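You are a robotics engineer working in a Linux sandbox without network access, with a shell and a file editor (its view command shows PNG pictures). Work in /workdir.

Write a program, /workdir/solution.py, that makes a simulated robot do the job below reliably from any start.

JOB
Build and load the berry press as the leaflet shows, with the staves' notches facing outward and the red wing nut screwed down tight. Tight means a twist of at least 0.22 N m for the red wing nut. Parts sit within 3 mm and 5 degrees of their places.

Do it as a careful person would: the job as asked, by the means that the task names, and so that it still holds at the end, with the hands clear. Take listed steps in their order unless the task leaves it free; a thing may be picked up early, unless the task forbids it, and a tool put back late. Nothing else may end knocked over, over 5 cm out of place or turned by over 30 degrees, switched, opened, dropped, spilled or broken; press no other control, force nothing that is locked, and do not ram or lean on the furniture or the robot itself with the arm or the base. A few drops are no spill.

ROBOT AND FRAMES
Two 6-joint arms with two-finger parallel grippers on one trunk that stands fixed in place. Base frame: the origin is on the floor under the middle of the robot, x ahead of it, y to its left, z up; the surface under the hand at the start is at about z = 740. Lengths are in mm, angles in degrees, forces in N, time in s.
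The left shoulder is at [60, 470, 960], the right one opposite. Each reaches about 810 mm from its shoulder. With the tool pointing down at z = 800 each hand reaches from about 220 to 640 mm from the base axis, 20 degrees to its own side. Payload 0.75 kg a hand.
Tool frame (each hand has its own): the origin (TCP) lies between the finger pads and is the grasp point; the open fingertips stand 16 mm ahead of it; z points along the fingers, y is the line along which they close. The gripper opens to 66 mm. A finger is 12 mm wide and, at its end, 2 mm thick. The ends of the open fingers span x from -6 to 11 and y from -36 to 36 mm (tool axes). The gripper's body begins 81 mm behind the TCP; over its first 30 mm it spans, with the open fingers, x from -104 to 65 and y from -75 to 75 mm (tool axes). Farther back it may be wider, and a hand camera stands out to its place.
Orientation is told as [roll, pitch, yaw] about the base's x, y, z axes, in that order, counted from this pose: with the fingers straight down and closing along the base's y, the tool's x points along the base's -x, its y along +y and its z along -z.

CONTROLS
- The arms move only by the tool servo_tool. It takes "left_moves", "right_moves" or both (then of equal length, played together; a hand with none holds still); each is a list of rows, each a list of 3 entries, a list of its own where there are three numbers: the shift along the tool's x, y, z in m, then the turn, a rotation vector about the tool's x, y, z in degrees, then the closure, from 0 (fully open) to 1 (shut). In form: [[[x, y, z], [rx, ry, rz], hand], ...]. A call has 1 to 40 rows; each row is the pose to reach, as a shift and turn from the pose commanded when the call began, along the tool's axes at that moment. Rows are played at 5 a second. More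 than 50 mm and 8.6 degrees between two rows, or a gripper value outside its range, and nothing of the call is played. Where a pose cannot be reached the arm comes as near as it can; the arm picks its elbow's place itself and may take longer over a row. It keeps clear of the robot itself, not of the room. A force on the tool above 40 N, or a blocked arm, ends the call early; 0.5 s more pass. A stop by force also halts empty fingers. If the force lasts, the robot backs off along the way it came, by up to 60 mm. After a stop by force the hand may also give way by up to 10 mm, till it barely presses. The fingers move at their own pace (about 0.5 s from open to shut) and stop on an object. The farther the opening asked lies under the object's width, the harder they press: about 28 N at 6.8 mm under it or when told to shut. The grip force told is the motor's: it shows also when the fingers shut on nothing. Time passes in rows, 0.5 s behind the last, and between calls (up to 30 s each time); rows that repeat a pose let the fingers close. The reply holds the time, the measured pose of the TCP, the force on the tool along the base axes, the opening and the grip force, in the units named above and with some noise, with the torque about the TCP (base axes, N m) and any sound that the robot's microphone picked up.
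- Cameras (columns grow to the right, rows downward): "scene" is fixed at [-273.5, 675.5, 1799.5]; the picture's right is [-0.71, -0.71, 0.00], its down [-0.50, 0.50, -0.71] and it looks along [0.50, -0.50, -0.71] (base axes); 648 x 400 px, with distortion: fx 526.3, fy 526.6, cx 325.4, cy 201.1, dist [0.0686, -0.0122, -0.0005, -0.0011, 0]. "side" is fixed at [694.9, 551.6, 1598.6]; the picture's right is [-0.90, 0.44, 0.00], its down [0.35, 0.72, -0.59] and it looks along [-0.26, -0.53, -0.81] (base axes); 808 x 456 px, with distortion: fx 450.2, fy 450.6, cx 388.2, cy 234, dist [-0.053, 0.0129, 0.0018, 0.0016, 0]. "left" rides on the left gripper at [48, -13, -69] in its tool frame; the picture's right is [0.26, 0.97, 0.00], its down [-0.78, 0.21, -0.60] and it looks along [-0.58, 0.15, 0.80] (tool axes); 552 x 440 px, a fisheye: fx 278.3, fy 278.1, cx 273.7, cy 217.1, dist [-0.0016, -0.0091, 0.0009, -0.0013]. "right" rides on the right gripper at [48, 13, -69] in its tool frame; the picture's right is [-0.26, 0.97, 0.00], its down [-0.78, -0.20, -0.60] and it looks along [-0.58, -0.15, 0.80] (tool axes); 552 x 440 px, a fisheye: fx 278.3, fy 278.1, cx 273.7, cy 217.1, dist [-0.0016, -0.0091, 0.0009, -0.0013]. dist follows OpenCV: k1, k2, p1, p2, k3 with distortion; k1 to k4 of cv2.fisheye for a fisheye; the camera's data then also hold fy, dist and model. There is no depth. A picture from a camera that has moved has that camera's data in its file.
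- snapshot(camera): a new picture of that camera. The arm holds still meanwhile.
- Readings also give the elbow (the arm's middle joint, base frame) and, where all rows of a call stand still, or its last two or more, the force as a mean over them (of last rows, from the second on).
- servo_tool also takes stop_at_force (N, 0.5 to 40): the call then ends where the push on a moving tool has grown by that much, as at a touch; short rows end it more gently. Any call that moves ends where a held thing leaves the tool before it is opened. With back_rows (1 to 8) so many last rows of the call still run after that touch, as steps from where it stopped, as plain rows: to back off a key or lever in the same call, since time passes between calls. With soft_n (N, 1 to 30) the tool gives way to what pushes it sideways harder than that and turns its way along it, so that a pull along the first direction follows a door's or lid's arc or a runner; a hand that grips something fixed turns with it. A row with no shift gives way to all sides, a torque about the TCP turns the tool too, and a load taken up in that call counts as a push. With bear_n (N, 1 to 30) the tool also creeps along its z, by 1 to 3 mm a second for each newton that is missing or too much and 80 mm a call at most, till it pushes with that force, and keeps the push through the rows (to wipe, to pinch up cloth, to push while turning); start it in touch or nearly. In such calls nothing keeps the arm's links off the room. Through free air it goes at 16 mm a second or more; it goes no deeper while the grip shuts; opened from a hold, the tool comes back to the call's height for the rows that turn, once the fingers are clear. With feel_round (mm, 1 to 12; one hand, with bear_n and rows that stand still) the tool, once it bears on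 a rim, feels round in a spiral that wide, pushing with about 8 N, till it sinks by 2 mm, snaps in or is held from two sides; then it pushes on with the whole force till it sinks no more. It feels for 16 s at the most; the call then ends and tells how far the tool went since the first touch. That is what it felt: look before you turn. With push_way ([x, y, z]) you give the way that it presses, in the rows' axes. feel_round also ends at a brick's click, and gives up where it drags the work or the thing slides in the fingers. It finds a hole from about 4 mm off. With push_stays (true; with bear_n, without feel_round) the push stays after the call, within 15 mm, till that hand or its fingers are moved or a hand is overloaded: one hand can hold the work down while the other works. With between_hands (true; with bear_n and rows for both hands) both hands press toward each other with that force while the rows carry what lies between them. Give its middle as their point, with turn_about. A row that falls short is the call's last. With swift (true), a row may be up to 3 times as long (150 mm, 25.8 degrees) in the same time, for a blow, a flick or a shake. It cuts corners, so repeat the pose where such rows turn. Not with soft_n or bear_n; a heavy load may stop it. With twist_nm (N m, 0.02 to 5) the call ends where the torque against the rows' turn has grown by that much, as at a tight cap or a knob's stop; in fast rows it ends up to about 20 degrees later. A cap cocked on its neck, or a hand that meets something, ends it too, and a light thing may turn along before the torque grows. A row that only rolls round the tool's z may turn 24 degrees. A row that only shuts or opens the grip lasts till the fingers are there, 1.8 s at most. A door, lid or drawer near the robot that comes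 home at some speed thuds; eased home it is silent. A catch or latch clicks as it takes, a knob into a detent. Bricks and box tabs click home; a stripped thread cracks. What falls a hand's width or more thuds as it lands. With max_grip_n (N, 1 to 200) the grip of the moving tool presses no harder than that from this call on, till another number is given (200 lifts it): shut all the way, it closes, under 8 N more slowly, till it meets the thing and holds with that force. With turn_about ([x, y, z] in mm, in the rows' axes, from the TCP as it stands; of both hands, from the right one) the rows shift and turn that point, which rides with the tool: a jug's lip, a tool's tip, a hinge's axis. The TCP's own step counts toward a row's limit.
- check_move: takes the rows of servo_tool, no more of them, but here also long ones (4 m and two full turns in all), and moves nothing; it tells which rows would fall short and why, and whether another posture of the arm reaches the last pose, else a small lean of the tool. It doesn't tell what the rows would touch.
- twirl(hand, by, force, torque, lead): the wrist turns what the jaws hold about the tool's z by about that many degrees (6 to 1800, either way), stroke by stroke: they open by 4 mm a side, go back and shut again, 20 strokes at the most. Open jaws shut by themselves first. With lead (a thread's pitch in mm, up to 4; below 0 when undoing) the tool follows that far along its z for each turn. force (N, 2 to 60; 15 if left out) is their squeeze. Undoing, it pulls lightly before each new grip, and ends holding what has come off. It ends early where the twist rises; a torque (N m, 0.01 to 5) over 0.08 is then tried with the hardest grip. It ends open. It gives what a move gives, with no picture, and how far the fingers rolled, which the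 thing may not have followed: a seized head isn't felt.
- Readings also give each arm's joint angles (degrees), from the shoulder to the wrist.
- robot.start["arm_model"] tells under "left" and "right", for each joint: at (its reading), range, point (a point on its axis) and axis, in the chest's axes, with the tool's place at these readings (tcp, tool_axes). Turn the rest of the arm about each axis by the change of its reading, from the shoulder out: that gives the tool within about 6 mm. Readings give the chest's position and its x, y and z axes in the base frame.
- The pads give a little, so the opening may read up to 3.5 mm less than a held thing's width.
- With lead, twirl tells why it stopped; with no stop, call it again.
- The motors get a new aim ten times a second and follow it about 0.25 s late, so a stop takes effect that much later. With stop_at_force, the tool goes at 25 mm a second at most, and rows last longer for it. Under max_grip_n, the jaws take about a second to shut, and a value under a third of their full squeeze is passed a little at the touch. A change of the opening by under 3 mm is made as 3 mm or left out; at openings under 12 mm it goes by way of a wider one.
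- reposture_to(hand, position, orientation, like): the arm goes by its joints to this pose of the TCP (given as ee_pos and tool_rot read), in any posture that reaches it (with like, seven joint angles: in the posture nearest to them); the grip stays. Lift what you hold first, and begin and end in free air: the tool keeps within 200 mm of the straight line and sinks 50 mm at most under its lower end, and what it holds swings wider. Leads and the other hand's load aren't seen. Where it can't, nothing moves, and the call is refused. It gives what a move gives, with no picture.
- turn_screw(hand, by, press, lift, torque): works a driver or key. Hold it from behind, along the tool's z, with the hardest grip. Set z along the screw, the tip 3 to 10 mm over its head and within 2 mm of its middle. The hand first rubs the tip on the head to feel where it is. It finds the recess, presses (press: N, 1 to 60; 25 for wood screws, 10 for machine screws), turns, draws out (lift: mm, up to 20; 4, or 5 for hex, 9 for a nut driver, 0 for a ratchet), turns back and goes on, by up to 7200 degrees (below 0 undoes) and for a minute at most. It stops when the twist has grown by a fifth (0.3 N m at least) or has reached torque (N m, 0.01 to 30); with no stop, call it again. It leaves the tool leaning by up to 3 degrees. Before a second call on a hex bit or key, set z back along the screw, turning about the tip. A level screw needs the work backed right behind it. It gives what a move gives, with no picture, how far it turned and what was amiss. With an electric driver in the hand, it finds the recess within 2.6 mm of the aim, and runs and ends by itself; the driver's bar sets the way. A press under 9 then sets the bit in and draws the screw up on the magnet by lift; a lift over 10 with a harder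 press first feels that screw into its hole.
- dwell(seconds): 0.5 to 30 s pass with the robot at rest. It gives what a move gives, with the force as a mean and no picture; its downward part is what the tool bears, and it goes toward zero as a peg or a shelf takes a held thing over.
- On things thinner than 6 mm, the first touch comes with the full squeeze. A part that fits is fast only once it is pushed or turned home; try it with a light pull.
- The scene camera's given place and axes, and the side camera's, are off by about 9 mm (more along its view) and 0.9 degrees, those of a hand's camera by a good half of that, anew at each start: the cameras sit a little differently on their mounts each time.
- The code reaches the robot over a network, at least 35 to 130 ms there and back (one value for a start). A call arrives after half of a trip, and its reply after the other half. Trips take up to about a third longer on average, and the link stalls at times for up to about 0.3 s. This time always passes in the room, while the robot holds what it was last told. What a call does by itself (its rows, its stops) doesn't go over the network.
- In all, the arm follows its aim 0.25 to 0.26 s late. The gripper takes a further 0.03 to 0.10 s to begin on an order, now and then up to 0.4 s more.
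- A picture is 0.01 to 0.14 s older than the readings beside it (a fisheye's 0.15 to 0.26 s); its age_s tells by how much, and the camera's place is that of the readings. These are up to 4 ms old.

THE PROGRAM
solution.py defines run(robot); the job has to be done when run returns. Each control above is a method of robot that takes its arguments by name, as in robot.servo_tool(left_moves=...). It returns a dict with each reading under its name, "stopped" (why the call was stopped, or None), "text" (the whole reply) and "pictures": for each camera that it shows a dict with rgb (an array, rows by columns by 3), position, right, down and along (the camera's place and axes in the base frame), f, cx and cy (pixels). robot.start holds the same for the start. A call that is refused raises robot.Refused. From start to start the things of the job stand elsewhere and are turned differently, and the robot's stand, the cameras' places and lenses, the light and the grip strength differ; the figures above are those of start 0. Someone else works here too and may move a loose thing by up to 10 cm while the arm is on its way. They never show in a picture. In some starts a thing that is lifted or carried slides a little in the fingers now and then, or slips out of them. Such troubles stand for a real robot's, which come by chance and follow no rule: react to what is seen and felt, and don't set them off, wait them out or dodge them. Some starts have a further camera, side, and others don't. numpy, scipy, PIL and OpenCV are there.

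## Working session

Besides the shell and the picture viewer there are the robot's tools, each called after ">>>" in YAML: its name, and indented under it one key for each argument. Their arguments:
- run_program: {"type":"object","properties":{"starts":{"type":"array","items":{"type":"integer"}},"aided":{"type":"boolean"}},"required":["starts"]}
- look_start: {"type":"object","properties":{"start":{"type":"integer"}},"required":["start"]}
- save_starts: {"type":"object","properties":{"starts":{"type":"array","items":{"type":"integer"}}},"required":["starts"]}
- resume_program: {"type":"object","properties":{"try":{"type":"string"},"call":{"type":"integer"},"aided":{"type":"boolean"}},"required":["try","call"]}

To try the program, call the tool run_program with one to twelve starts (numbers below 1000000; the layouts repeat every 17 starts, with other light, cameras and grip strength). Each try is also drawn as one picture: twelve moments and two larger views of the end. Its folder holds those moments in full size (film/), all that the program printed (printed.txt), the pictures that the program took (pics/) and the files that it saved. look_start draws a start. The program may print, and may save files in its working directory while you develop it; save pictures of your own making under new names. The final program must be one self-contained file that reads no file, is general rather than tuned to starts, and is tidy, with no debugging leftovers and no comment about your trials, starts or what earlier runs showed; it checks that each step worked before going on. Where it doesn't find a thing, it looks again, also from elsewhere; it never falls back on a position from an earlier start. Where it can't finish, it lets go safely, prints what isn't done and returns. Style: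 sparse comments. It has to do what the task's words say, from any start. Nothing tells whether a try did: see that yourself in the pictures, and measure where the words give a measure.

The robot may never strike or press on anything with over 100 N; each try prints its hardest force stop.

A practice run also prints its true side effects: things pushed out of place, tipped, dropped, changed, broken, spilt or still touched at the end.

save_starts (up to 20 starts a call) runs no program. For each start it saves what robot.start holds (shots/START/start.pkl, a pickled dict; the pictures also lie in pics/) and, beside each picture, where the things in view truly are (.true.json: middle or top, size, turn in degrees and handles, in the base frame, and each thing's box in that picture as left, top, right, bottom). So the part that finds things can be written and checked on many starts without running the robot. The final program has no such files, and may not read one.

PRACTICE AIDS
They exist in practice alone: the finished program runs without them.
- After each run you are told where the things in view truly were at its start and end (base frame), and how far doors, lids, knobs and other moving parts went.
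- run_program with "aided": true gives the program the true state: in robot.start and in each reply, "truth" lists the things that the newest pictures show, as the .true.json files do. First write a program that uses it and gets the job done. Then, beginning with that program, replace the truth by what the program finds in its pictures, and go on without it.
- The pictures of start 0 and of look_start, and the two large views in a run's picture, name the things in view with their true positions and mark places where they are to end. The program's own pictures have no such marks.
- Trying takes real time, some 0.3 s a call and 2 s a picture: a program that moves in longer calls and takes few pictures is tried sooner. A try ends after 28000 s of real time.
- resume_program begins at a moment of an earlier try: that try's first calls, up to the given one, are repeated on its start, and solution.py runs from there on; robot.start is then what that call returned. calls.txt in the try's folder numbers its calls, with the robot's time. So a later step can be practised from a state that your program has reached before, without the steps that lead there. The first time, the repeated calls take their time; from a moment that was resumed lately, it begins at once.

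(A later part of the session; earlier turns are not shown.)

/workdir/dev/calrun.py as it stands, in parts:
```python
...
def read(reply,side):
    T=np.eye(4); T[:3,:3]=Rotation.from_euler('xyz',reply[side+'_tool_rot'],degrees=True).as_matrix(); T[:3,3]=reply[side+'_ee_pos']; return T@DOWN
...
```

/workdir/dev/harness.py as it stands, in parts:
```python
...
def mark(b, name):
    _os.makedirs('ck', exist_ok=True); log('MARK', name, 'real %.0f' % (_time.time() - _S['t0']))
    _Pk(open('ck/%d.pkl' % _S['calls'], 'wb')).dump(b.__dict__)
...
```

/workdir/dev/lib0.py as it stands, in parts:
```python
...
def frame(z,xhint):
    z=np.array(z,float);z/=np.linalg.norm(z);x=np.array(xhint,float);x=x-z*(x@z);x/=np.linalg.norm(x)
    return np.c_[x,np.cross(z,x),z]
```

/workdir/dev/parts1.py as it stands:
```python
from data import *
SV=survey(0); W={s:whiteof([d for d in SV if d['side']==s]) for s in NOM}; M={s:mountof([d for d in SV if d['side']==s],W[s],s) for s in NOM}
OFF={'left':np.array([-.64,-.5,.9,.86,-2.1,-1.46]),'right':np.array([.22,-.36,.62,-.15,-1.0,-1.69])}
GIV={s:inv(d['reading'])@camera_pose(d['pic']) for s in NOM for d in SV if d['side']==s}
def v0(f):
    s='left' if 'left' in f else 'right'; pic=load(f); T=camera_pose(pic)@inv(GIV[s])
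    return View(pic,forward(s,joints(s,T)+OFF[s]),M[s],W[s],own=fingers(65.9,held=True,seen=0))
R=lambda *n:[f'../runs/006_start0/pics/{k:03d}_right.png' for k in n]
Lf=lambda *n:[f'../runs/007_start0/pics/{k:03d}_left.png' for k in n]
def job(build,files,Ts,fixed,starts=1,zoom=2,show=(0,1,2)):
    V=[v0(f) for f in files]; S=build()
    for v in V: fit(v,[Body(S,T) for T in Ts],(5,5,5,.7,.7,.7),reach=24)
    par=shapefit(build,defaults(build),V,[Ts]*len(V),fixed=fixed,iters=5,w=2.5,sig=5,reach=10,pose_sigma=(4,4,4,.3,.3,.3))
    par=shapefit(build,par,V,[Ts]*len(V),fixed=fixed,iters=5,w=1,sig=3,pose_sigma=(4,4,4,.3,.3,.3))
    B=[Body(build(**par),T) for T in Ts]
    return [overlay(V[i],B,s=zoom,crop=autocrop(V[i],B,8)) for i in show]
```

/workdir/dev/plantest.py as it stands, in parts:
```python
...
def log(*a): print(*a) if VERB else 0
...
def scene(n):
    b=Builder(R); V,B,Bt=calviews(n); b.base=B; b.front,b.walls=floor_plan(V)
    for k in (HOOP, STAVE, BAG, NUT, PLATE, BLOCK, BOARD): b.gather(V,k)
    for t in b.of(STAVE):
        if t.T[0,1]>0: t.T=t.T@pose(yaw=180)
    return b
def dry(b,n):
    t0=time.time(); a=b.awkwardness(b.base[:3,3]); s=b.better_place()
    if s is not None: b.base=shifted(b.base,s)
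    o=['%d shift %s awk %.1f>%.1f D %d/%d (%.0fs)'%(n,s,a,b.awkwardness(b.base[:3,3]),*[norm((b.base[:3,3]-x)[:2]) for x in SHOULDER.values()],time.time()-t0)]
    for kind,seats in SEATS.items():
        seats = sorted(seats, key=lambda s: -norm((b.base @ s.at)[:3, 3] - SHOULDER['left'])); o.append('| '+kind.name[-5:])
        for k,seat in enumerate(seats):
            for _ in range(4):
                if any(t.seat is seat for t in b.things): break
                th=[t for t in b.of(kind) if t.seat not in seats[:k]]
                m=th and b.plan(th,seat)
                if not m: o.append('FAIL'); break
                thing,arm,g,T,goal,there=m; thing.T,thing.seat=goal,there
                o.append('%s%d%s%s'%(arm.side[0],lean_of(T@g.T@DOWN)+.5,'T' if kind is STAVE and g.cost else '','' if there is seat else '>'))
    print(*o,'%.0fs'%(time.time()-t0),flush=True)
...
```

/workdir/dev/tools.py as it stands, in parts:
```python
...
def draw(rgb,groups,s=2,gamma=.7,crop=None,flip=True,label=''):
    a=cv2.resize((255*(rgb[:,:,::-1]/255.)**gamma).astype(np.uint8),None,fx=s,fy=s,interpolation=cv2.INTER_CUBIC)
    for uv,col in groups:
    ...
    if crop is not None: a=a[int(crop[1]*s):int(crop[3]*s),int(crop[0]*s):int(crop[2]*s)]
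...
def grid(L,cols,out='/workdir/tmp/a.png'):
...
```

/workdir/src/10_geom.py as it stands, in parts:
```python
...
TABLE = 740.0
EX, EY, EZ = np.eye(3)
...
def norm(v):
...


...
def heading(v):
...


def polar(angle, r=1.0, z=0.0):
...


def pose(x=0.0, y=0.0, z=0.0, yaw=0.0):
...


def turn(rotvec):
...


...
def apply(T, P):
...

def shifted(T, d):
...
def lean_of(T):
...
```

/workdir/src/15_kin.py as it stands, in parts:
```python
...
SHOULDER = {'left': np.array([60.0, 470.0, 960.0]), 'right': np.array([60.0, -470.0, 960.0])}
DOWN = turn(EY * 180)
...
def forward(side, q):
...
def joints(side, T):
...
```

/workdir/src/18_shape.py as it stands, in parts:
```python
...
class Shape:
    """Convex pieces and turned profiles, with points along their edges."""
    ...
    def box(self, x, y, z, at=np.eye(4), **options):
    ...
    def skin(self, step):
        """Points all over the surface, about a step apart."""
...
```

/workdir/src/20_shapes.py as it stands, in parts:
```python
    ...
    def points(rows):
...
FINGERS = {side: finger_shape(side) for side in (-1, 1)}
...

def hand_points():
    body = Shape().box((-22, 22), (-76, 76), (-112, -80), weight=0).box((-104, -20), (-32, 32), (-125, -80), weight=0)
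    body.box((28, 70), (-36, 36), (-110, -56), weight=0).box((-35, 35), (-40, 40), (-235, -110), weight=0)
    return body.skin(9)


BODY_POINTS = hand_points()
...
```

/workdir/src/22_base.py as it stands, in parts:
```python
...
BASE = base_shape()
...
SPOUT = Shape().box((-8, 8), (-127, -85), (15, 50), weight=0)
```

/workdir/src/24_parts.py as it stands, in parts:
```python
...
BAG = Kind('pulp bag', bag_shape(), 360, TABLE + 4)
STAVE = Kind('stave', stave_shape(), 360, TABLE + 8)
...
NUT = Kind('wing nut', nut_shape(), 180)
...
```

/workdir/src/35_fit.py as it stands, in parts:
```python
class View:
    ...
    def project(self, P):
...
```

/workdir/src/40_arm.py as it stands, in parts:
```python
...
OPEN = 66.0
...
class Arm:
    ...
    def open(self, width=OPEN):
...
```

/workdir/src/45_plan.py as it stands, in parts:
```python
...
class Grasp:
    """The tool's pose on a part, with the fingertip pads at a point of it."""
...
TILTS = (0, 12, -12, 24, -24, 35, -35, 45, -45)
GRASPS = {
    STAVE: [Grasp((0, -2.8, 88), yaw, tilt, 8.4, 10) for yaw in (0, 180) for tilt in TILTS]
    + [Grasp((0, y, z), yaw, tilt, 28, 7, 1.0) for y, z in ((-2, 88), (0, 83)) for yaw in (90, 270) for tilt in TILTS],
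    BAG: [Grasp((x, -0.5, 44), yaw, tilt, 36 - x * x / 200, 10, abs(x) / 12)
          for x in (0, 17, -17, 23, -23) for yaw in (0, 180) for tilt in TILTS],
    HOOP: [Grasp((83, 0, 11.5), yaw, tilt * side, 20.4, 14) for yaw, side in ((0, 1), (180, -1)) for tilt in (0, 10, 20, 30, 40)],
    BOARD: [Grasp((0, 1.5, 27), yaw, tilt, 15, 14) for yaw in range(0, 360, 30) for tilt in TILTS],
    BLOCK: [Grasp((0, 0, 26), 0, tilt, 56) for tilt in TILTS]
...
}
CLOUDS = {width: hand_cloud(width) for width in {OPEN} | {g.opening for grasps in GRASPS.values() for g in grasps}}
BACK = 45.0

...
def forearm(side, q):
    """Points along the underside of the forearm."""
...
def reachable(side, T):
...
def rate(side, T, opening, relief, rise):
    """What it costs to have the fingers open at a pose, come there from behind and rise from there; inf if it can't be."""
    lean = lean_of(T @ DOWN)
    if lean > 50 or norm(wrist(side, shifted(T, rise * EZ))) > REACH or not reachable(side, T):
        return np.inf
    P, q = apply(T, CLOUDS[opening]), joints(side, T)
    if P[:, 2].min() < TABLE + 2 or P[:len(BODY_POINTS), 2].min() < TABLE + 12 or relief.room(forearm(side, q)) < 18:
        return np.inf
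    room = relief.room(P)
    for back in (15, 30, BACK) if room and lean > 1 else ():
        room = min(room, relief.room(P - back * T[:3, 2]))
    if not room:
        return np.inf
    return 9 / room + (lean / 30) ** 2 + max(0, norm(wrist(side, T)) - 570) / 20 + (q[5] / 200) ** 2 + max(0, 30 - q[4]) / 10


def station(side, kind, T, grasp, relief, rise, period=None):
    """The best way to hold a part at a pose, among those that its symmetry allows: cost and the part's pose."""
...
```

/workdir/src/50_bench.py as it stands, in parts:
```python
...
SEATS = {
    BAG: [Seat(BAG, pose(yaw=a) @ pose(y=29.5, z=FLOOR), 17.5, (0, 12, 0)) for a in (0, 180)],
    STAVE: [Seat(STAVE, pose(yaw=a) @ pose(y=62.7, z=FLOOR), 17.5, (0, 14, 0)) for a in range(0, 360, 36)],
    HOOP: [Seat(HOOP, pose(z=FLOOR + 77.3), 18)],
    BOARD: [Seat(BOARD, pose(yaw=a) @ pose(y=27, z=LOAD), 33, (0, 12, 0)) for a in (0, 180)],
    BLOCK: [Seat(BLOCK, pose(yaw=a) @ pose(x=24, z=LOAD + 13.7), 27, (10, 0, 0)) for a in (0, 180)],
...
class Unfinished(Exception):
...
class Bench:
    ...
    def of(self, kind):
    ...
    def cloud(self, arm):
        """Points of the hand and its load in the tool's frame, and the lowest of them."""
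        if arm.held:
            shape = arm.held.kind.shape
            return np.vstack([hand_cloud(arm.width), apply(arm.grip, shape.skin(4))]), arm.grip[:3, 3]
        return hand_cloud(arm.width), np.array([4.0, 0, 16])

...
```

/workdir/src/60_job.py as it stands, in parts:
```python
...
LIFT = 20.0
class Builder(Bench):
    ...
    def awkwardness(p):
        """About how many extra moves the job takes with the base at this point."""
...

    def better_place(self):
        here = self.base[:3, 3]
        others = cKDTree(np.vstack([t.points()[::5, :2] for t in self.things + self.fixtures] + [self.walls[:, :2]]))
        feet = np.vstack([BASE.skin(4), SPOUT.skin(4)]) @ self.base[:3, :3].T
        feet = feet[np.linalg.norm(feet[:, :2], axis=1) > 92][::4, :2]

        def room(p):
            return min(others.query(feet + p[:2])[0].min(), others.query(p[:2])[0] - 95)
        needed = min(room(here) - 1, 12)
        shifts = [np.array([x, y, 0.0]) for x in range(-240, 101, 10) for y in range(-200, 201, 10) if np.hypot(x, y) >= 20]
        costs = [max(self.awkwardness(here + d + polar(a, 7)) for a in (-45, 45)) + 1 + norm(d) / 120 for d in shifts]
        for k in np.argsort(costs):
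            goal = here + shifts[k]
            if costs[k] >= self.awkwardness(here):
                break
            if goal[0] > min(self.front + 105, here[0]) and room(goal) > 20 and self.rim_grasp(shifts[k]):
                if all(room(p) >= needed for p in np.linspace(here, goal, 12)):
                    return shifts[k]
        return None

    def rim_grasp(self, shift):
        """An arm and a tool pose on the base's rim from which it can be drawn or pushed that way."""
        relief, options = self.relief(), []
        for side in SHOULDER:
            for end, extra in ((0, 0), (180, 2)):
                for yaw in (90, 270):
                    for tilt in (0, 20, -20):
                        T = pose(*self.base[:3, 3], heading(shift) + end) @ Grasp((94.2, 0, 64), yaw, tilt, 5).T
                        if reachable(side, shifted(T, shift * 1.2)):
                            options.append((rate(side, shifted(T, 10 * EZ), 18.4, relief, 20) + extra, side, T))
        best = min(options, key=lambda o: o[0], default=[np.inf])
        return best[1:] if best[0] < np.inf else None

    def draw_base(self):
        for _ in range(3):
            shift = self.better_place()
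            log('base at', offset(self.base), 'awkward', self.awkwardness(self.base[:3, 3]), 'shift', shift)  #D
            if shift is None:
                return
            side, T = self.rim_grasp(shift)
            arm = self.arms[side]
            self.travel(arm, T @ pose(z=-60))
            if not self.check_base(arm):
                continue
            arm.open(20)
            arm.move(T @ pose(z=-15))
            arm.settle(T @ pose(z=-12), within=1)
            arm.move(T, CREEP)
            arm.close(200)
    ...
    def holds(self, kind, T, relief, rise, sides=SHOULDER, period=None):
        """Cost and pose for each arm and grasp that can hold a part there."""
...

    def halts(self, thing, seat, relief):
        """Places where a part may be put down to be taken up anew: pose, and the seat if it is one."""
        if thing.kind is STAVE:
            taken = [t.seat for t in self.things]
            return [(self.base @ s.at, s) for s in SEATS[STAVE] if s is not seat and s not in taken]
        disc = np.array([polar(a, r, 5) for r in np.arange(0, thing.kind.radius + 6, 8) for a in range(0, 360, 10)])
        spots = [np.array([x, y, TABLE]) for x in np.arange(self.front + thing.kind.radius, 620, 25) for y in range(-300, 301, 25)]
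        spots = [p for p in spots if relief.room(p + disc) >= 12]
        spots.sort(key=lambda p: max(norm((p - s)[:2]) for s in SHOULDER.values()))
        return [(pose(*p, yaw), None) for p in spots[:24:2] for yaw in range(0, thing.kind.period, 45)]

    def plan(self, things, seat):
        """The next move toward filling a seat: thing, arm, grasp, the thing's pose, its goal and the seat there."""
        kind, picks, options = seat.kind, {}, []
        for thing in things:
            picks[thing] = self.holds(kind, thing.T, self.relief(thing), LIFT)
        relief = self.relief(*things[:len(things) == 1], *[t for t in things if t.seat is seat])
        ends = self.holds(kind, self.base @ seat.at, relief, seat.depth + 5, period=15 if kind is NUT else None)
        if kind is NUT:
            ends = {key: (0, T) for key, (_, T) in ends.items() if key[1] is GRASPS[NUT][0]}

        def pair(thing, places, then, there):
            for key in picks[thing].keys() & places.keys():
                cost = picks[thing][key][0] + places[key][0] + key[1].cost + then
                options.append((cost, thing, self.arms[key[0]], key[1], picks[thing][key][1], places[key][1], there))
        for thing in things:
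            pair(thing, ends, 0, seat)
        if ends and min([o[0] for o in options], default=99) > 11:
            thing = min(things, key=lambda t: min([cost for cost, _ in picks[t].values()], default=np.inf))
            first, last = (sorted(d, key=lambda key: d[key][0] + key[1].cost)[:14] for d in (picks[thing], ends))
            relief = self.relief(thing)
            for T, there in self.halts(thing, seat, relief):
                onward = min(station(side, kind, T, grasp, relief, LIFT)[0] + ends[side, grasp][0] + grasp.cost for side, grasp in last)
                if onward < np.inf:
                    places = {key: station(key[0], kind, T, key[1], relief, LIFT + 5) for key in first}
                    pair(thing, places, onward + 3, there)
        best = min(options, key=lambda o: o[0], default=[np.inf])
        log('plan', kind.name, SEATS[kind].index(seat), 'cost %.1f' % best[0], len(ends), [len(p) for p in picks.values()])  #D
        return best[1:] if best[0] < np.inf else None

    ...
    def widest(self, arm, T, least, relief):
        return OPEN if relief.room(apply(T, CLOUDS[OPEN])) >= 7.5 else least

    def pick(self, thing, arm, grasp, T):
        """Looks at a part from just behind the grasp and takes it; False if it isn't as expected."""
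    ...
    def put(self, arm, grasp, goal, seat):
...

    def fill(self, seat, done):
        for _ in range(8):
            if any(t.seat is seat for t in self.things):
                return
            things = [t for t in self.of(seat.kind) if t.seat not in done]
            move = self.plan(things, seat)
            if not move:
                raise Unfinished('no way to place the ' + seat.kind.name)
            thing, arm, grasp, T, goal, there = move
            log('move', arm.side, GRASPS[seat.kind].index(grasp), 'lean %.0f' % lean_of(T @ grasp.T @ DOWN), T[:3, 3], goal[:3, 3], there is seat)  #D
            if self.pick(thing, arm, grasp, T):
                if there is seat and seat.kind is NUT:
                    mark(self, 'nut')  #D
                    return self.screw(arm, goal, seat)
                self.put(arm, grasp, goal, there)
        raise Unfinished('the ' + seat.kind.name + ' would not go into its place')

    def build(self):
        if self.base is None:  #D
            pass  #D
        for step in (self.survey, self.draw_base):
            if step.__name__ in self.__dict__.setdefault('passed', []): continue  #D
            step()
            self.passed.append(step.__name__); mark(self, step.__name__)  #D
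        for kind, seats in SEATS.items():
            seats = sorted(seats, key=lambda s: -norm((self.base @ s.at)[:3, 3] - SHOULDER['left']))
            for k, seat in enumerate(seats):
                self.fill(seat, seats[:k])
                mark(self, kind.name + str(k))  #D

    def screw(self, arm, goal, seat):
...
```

```bash
cd /workdir/dev && cat > h1.py <<'E'
from parts1 import *
G=[]
for f,p,yaw,e,w in((51,(420,-87.1,1063.7),0,(0,0,0),65.9),(54,(420.4,-86.9,1050.3),90,(-1.2,.9,-.8),65.9),(59,(419.4,-87.1,1059.3),100,(-.4,.1,-1),0),(61,(419,-87.3,1059.7),10,(-.5,.1,-.4),0)):
    v=v0(Lf(f)[0]); T=pose(*p)@turn(np.array(e,float))@pose(yaw=yaw)@DOWN; T=forward('right',joints('right',T)+OFF['right'])
    S=Shape().box((-22, 22), (-76, 76), (-112, -80)).box((-104, -20), (-32, 32), (-125, -80)); S2=Shape().box((28, 70), (-36, 36), (-110, -56)); 
    uv=v.project(apply(T,S.edges[:,:3])); u2=v.project(apply(T,S2.edges[:,:3])); u3=v.project(apply(T,[[4,w/2,16],[4,-w/2,16]]))
    al=np.vstack([uv,u2,u3]); lo=np.maximum(al.min(0)-20,0); hi=al.max(0)+20
    G.append(draw(v.pic['rgb'],[(uv,(0,0,255)),(u2,(0,255,255)),(u3,(0,255,0))],s=2.3,gamma=.45,crop=(*lo,*hi)))
grid(G,2)
E
rm -f ../tmp/a.png; python3 h1.py
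```

```text
(no output)
```

View /workdir/tmp/a.png

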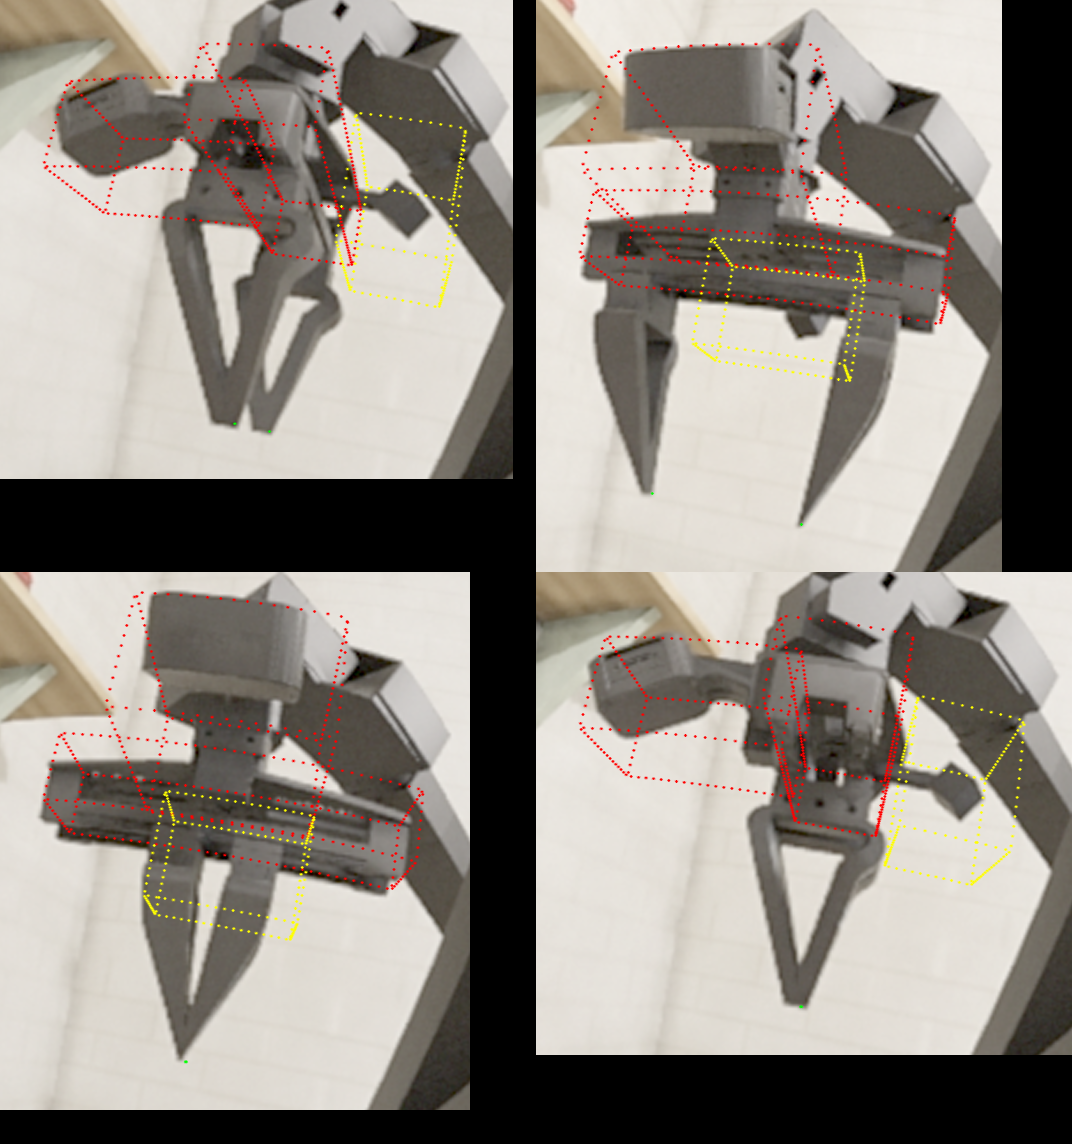

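```bash
cd /workdir && python3 - <<'E'
s=open('src/20_shapes.py').read()
i=s.index('def hand_points')
s=s[:i]+'''def hand_shape(side):
    body = Shape().box((-26, 26), (-76, 76), (-112, -76), weight=0).box((-104, -20), (-24, 24), (-140, -92), weight=0)
    return body.box((25, 68), (side * 3, side * 25), (-95, -66), weight=0).box((-35, 35), (-35, 35), (-235, -110), weight=0)


HANDS = {'left': hand_shape(-1), 'right': hand_shape(1)}


@lru_cache(None)
def hand_cloud(side, width):
    """Points on the gripper's body and its fingers, in the tool's frame."""
    clouds = [HANDS[side].skin(7)]
    for way, finger in FINGERS.items():
        tip, rest = finger.skin(2), finger.cover.skin(5)
        clouds.append(np.vstack([tip[tip[:, 2] > -25], rest[rest[:, 2] <= -25]]) + EY * way * width / 2)
    return np.vstack(clouds)
'''
open('src/20_shapes.py','w').write(s)
s=open('src/10_geom.py').read()
open('src/10_geom.py','w').write('from functools import lru_cache\n\n'+s)
s=open('src/45_plan.py').read()
s=s.replace("CLOUDS = {width: hand_cloud(width) for width in {OPEN} | {g.opening for grasps in GRASPS.values() for g in grasps}}\n","")
s=s.replace("apply(T, CLOUDS[opening])","apply(T, hand_cloud(side, opening))").replace("P[:len(BODY_POINTS), 2]","P[:len(HANDS[side].skin(7)), 2]")
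s=s.replace("BOARD: [Grasp((0, 1.5, 27), yaw, tilt, 15, 14) for yaw in range(0, 360, 30) for tilt in TILTS],",
"BOARD: [Grasp((0, 1.5, 31), yaw, tilt, 15.5, 9) for yaw in range(0, 360, 30) for tilt in TILTS],")
s=s.replace("for x in (0, 17, -17, 23, -23) for yaw in (0, 180) for tilt in TILTS],","for x in (0, 19, -19, 24, -24) for yaw in (0, 180) for tilt in TILTS],")
s=s.replace("36 - x * x / 200, 10, abs(x) / 12)","36.5 - x * x / 200, 9, abs(x) / 12)")
open('src/45_plan.py','w').write(s)
s=open('src/50_bench.py').read()
s=s.replace("hand_cloud(arm.width)","hand_cloud(arm.side, round(arm.width))")
open('src/50_bench.py','w').write(s)
s=open('src/60_job.py').read()
s=s.replace("CLOUDS[OPEN]","hand_cloud(arm.side, OPEN)")
i=s.index("    def halts("); j=s.index("    def plan(")
s=s[:i]+'''    def spots(self, kind, relief, order):
        """Free poses on the table, in the order of a cost of their places."""
        places = [np.array([x, y, TABLE]) for x in np.arange(self.front + kind.radius - 10, 640, 20) for y in range(-600, 601, 20)]
        cloud = kind.shape.skin(4) * [1, 1, 0]
        for p in sorted(places, key=order)[:500]:
            for yaw in range(0, kind.period, 45):
                if relief.room(apply(pose(*p, yaw), cloud)) >= 12:
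                    yield pose(*p, yaw)

    def halts(self, kind, seat, relief):
        """Where a part may be put down to be taken up anew: the pose, and the seat if it is one."""
        if kind is STAVE:
            return [(self.base @ s.at, s) for s in SEATS[STAVE] if s is not seat and all(t.seat is not s for t in self.things)]
        return ((T, None) for T in self.spots(kind, relief, lambda p: max(norm((p - s)[:2]) for s in SHOULDER.values())))

'''+s[j:]
s=s.replace('''            relief = self.relief(thing)
            for T, there in self.halts(thing, seat, relief):
''','''            relief, enough = self.relief(thing), len(options) + 100
            for T, there in self.halts(kind, seat, relief) if first else ():
''').replace('''                    places = {key: station(key[0], kind, T, key[1], relief, LIFT + 5) for key in first}
                    pair(thing, places, onward + 3, there)
''','''                    places = {key: station(key[0], kind, T, key[1], relief, LIFT + 5) for key in first}
                    pair(thing, {key: place for key, place in places.items() if place[0] < np.inf}, onward + 3, there)
                if len(options) > enough:
                    break
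''')
i=s.index("    def better_place("); j=s.index("    def rim_grasp(")
s=s[:i]+'''    def better_place(self):
        """A shift of the base that pays, if any, and the parts that lie in its way."""
        here = self.base[:3, 3]
        movable = [t for t in self.things if t.kind not in (STAVE, BAG)]
        fixed = np.vstack([t.points()[::5] for t in self.things + self.fixtures if t not in movable] + [self.walls])
        trees = [cKDTree(P[:, :2]) for P in [fixed] + [t.points()[::5] for t in movable]]
        feet = np.vstack([BASE.skin(4), SPOUT.skin(4)]) @ self.base[:3, :3].T
        feet = feet[np.linalg.norm(feet[:, :2], axis=1) > 100][::4, :2]

        def room(p):
            return np.array([min(tree.query(feet + p[:2])[0].min(), tree.query(p[:2])[0] - 98) for tree in trees])
        needed, best = np.minimum(room(here) - 1, 12), (self.awkwardness(here), None, [])
        shifts = [np.array([x, y, 0.0]) for x in range(-240, 101, 10) for y in range(-200, 201, 10) if np.hypot(x, y) >= 20]
        costs = [max(self.awkwardness(here + d + polar(a, 7)) for a in (-45, 45)) + 1 + norm(d) / 120 for d in shifts]
        for k in np.argsort(costs):
            goal = here + shifts[k]
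            if costs[k] >= best[0]:
                break
            if goal[0] < min(self.front + 100, here[0]) or room(goal)[0] < 18:
                continue
            blocked = (room(goal) < 18) | (np.array([room(p) for p in np.linspace(here, goal, 10)]) < needed).any(0)
            cost = costs[k] + 2.5 * blocked.sum()
            if not blocked[0] and cost < best[0] and self.rim_grasp(shifts[k]):
                best = cost, shifts[k], [t for t, b in zip(movable, blocked[1:]) if b]
        return best[1:]

    def clearing(self, thing, shift):
        """A move that takes a part out of the way of the base."""
        kind, relief = thing.kind, self.relief(thing)
        picks = self.holds(kind, thing.T, relief, LIFT)
        first = sorted(picks, key=lambda key: picks[key][0] + key[1].cost)[:10]
        track = np.linspace(self.base[:3, 3], self.base[:3, 3] + shift, 10)
        home = SHOULDER[min(SHOULDER, key=lambda side: norm(thing.T[:3, 3] - SHOULDER[side]))]

        def order(p):
            close = np.linalg.norm(track - p, axis=1).min() < 145 + kind.radius
            return norm(p - thing.T[:3, 3]) + 3 * max(0, abs(norm((p - home)[:2]) - 430) - 110) + 1e4 * close
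        for T in self.spots(kind, relief, order):
            for side, grasp in first:
                cost, goal = station(side, kind, T, grasp, relief, LIFT + 5)
                if cost < 3.5:
                    return thing, self.arms[side], grasp, picks[side, grasp][1], goal, None
        return None

'''+s[j:]
s=s.replace('''        for _ in range(3):
            shift = self.better_place()
''','''        for _ in range(8):
            shift, hindrances = self.better_place()
''').replace('''            side, T = self.rim_grasp(shift)
''','''            if hindrances:
                self.carry(self.clearing(hindrances[0], shift), hindrances[0].kind)
                continue
            side, T = self.rim_grasp(shift)
''')
i=s.index("    def fill("); j=s.index("    def build(")
s=s[:i]+'''    def carry(self, move, kind):
        if not move:
            raise Unfinished('no way was found to move the ' + kind.name)
        thing, arm, grasp, T, goal, seat = move
        log('move', arm.side, GRASPS[kind].index(grasp), 'lean %.0f' % lean_of(T @ grasp.T @ DOWN), T[:3, 3], goal[:3, 3], bool(seat))  #D
        if self.pick(thing, arm, grasp, T):
            if seat and kind is NUT:
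                self.nut = arm.side, goal; mark(self, 'nut')  #D
                return self.screw(arm, goal, seat)
            self.put(arm, grasp, goal, seat)

    def fill(self, seat, done):
        for _ in range(8):
            if any(t.seat is seat for t in self.things):
                return
            self.carry(self.plan([t for t in self.of(seat.kind) if t.seat not in done], seat), seat.kind)
        raise Unfinished('the ' + seat.kind.name + ' would not go into its place')

'''+s[j:]
open('src/60_job.py','w').write(s)
s=open('dev/plantest.py').read()
s=s.replace("s=b.better_place()\n","s,h=b.better_place(); cl=[]\n    while h and len(cl)<4:\n        m=b.clearing(h[0],s); cl.append((h[0].kind.name,m[4][:2,3])); h[0].T=m[4]; s,h=b.better_place()\n").replace("o=['%d shift","o=[cl or '','%d shift")
open('dev/plantest.py','w').write(s)
E
cd dev; cat > pt2.py <<'E'
from plantest import *
b=scene(1); rel=b.relief(); sh=np.array([-140,80,0.])
T = pose(*b.base[:3, 3], heading(sh)) @ Grasp((94.2, 0, 64), 90, 0, 5).T
print(T[:3,3],joints('left',T),reachable('left',T),reachable('left',shifted(T,sh*1.2)),joints('left',shifted(T,sh*1.2)),rel.room(forearm('left',joints('left',T))),rel.room(apply(shifted(T,10*EZ),hand_cloud('left',18.4))))
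E
python3 pt2.py; python3 plantest.py 0 1 2 3 4 > ../tmp/o1 2>&1 & python3 plantest.py 5 6 7 8 > ../tmp/o2 2>&1; wait; cat ../tmp/o1 ../tmp/o2
```

```text
[474.98  90.82 812.  ] [-42.42  52.43  53.81  -0.    73.76  77.33] True True [-48.91  20.37 113.71  -0.    45.92  70.84] 18 0.0
 0 shift [-70.  30.   0.] awk 105.6>0.5 D 493/578 (2s) | p bag r12 r12> l12 | stave l0 l0 l0 l0 l0 l0 l0 l0 l0 l12 | hoop l0 | board r24 r12 | block r12 r12 | plate r12 | g nut r35> l0 16s
[('hoop', array([464.42, 460.  ]))] 1 shift [-150.  180.    0.] awk 106.5>7.0 D 424/779 (2s) | p bag l35 r0> l12 | stave l0 l0 l0 l0 l0 l35T> l0 l12T> l0 l12T> l0 FAIL FAIL | hoop l0 | board r0> l12 r0> l0 | block l0 r0> l0 | plate r12> l0 | g nut r0> l0 23s
 2 shift [-20.  10.   0.] awk 105.1>7.0 D 490/759 (1s) | p bag l24 l35 | stave l0 l0 l0 l0 l0 l0 l0 l0 l0 l0 | hoop l0 | board r12> l0 r12> l0 | block r24> l0 r35> l12 | plate r12> l0 | g nut r12> l0 23s
[('hoop', array([388.42, 280.  ]))] 3 shift [-70. 110.   0.] awk 105.3>0.8 D 496/583 (1s) | p bag r12 r35 | stave l0 l0 l0 l0 l12 l12 l24 l24 l35 l45 | hoop l0 | board r24 FAIL | block r12 r45 | plate r12 | g nut r12> l0 9s
 4 shift [-120.  -20.    0.] awk 105.5>4.8 D 477/646 (0s) | p bag r24 l12 | stave l0 l0 l0 l0 l0 l0 l0 l0 l0 l0 | hoop l0 | board FAIL r24 | block r35 r35> l35 | plate r35 | g nut FAIL 15s
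 5 shift None awk 7.0>7.0 D 446/715 (1s) | p bag l12 r35 | stave l0 l0 l0 l0 l0 l0 l0 l0 l0 l0 | hoop l10 | board r12> l12 r0> l24 | block r45 r12> l0 | plate r35> l0 | g nut r12> l0 19s
 6 shift [-110.   20.    0.] awk 105.6>1.7 D 479/596 (1s) | p bag r24 r12> l12 | stave l0 l0 l0 l0 l0 l0 l0 l0 l0 l0 | hoop l0 | board r35 r0> r24 | block r12 r35 | plate r24 | g nut FAIL 16s
[('hoop', array([322.42, 280.  ]))] 7 shift [-40.  90.   0.] awk 105.0>0.0 D 495/560 (1s) | p bag r12 r35 | stave l0 l0 l0 l0 l0 l0 l0 l0 l0 l0 | hoop l0 | board r12 FAIL | block r12 l35 | plate r12 | g nut r35> l0 11s
 8 shift [-100.  -50.    0.] awk 105.2>4.3 D 487/639 (1s) | p bag r24 r35 | stave l0 l0 l0 l0 l0 l0 l0 l0 l0 l12 | hoop l0 | board FAIL r24 | block r35> r24 l45> l0 | plate r35 | g nut FAIL 21s
```

```bash
cd /workdir && wc -l src/*.py dev/*.py && cat build.py
```

```text
    87 src/10_geom.py
    36 src/15_kin.py
   137 src/18_shape.py
    38 src/20_shapes.py
    27 src/22_base.py
    72 src/24_parts.py
    48 src/30_view.py
    24 src/32_colours.py
   160 src/35_fit.py
    86 src/37_find.py
    43 src/38_calib.py
   157 src/40_arm.py
   135 src/45_plan.py
   154 src/50_bench.py
   350 src/60_job.py
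    21 dev/an1.py
     8 dev/an2.py
    27 dev/b1.py
     8 dev/b2.py
    26 dev/base1.py
    30 dev/base2.py
     7 dev/c1.py
    24 dev/c2.py
    17 dev/cal1.py
    23 dev/cal2.py
    65 dev/calrun.py
    25 dev/cam.py
    10 dev/crops.py
    17 dev/d1.py
     8 dev/d2.py
    11 dev/d3.py
    36 dev/data.py
    12 dev/f1.py
    22 dev/f2.py
    25 dev/f3.py
     9 dev/h1.py
    59 dev/harness.py
    23 dev/lay.py
    43 dev/lib0.py
     7 dev/m1.py
     7 dev/m2.py
    25 dev/m3.py
    15 dev/mont.py
     5 dev/p3.py
    16 dev/parts1.py
    10 dev/parts2.py
    14 dev/pick1.py
    30 dev/plantest.py
     4 dev/pt2.py
    13 dev/rect.py
     3 dev/s1.py
    61 dev/shapefit.py
     8 dev/t1.py
    23 dev/tools.py
  2351 total
"""build.py [final | RUN CALL] [extra.py]"""
import sys,glob,re
src=''.join(open(f).read() for f in sorted(glob.glob('/workdir/src/*.py'))); a=sys.argv[1:]
if a[:1]==['final']:
    src=''.join(l for l in src.splitlines(True) if not l.rstrip().endswith('#D'))
else:
    if a and a[-1].endswith('.py'): src+='\n'+open(a.pop()).read()
    h=open('/workdir/dev/harness.py').read()
    if a: h=h.replace('RESUME = None','RESUME = %r'%('%s/ck/%s.pkl'%(glob.glob('/workdir/runs/%s*'%a[0])[0],a[1])))
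    src+=h
compile(src,'solution.py','exec'); open('/workdir/solution.py','w').write(src); print(src.count('\n'),'lines')
```

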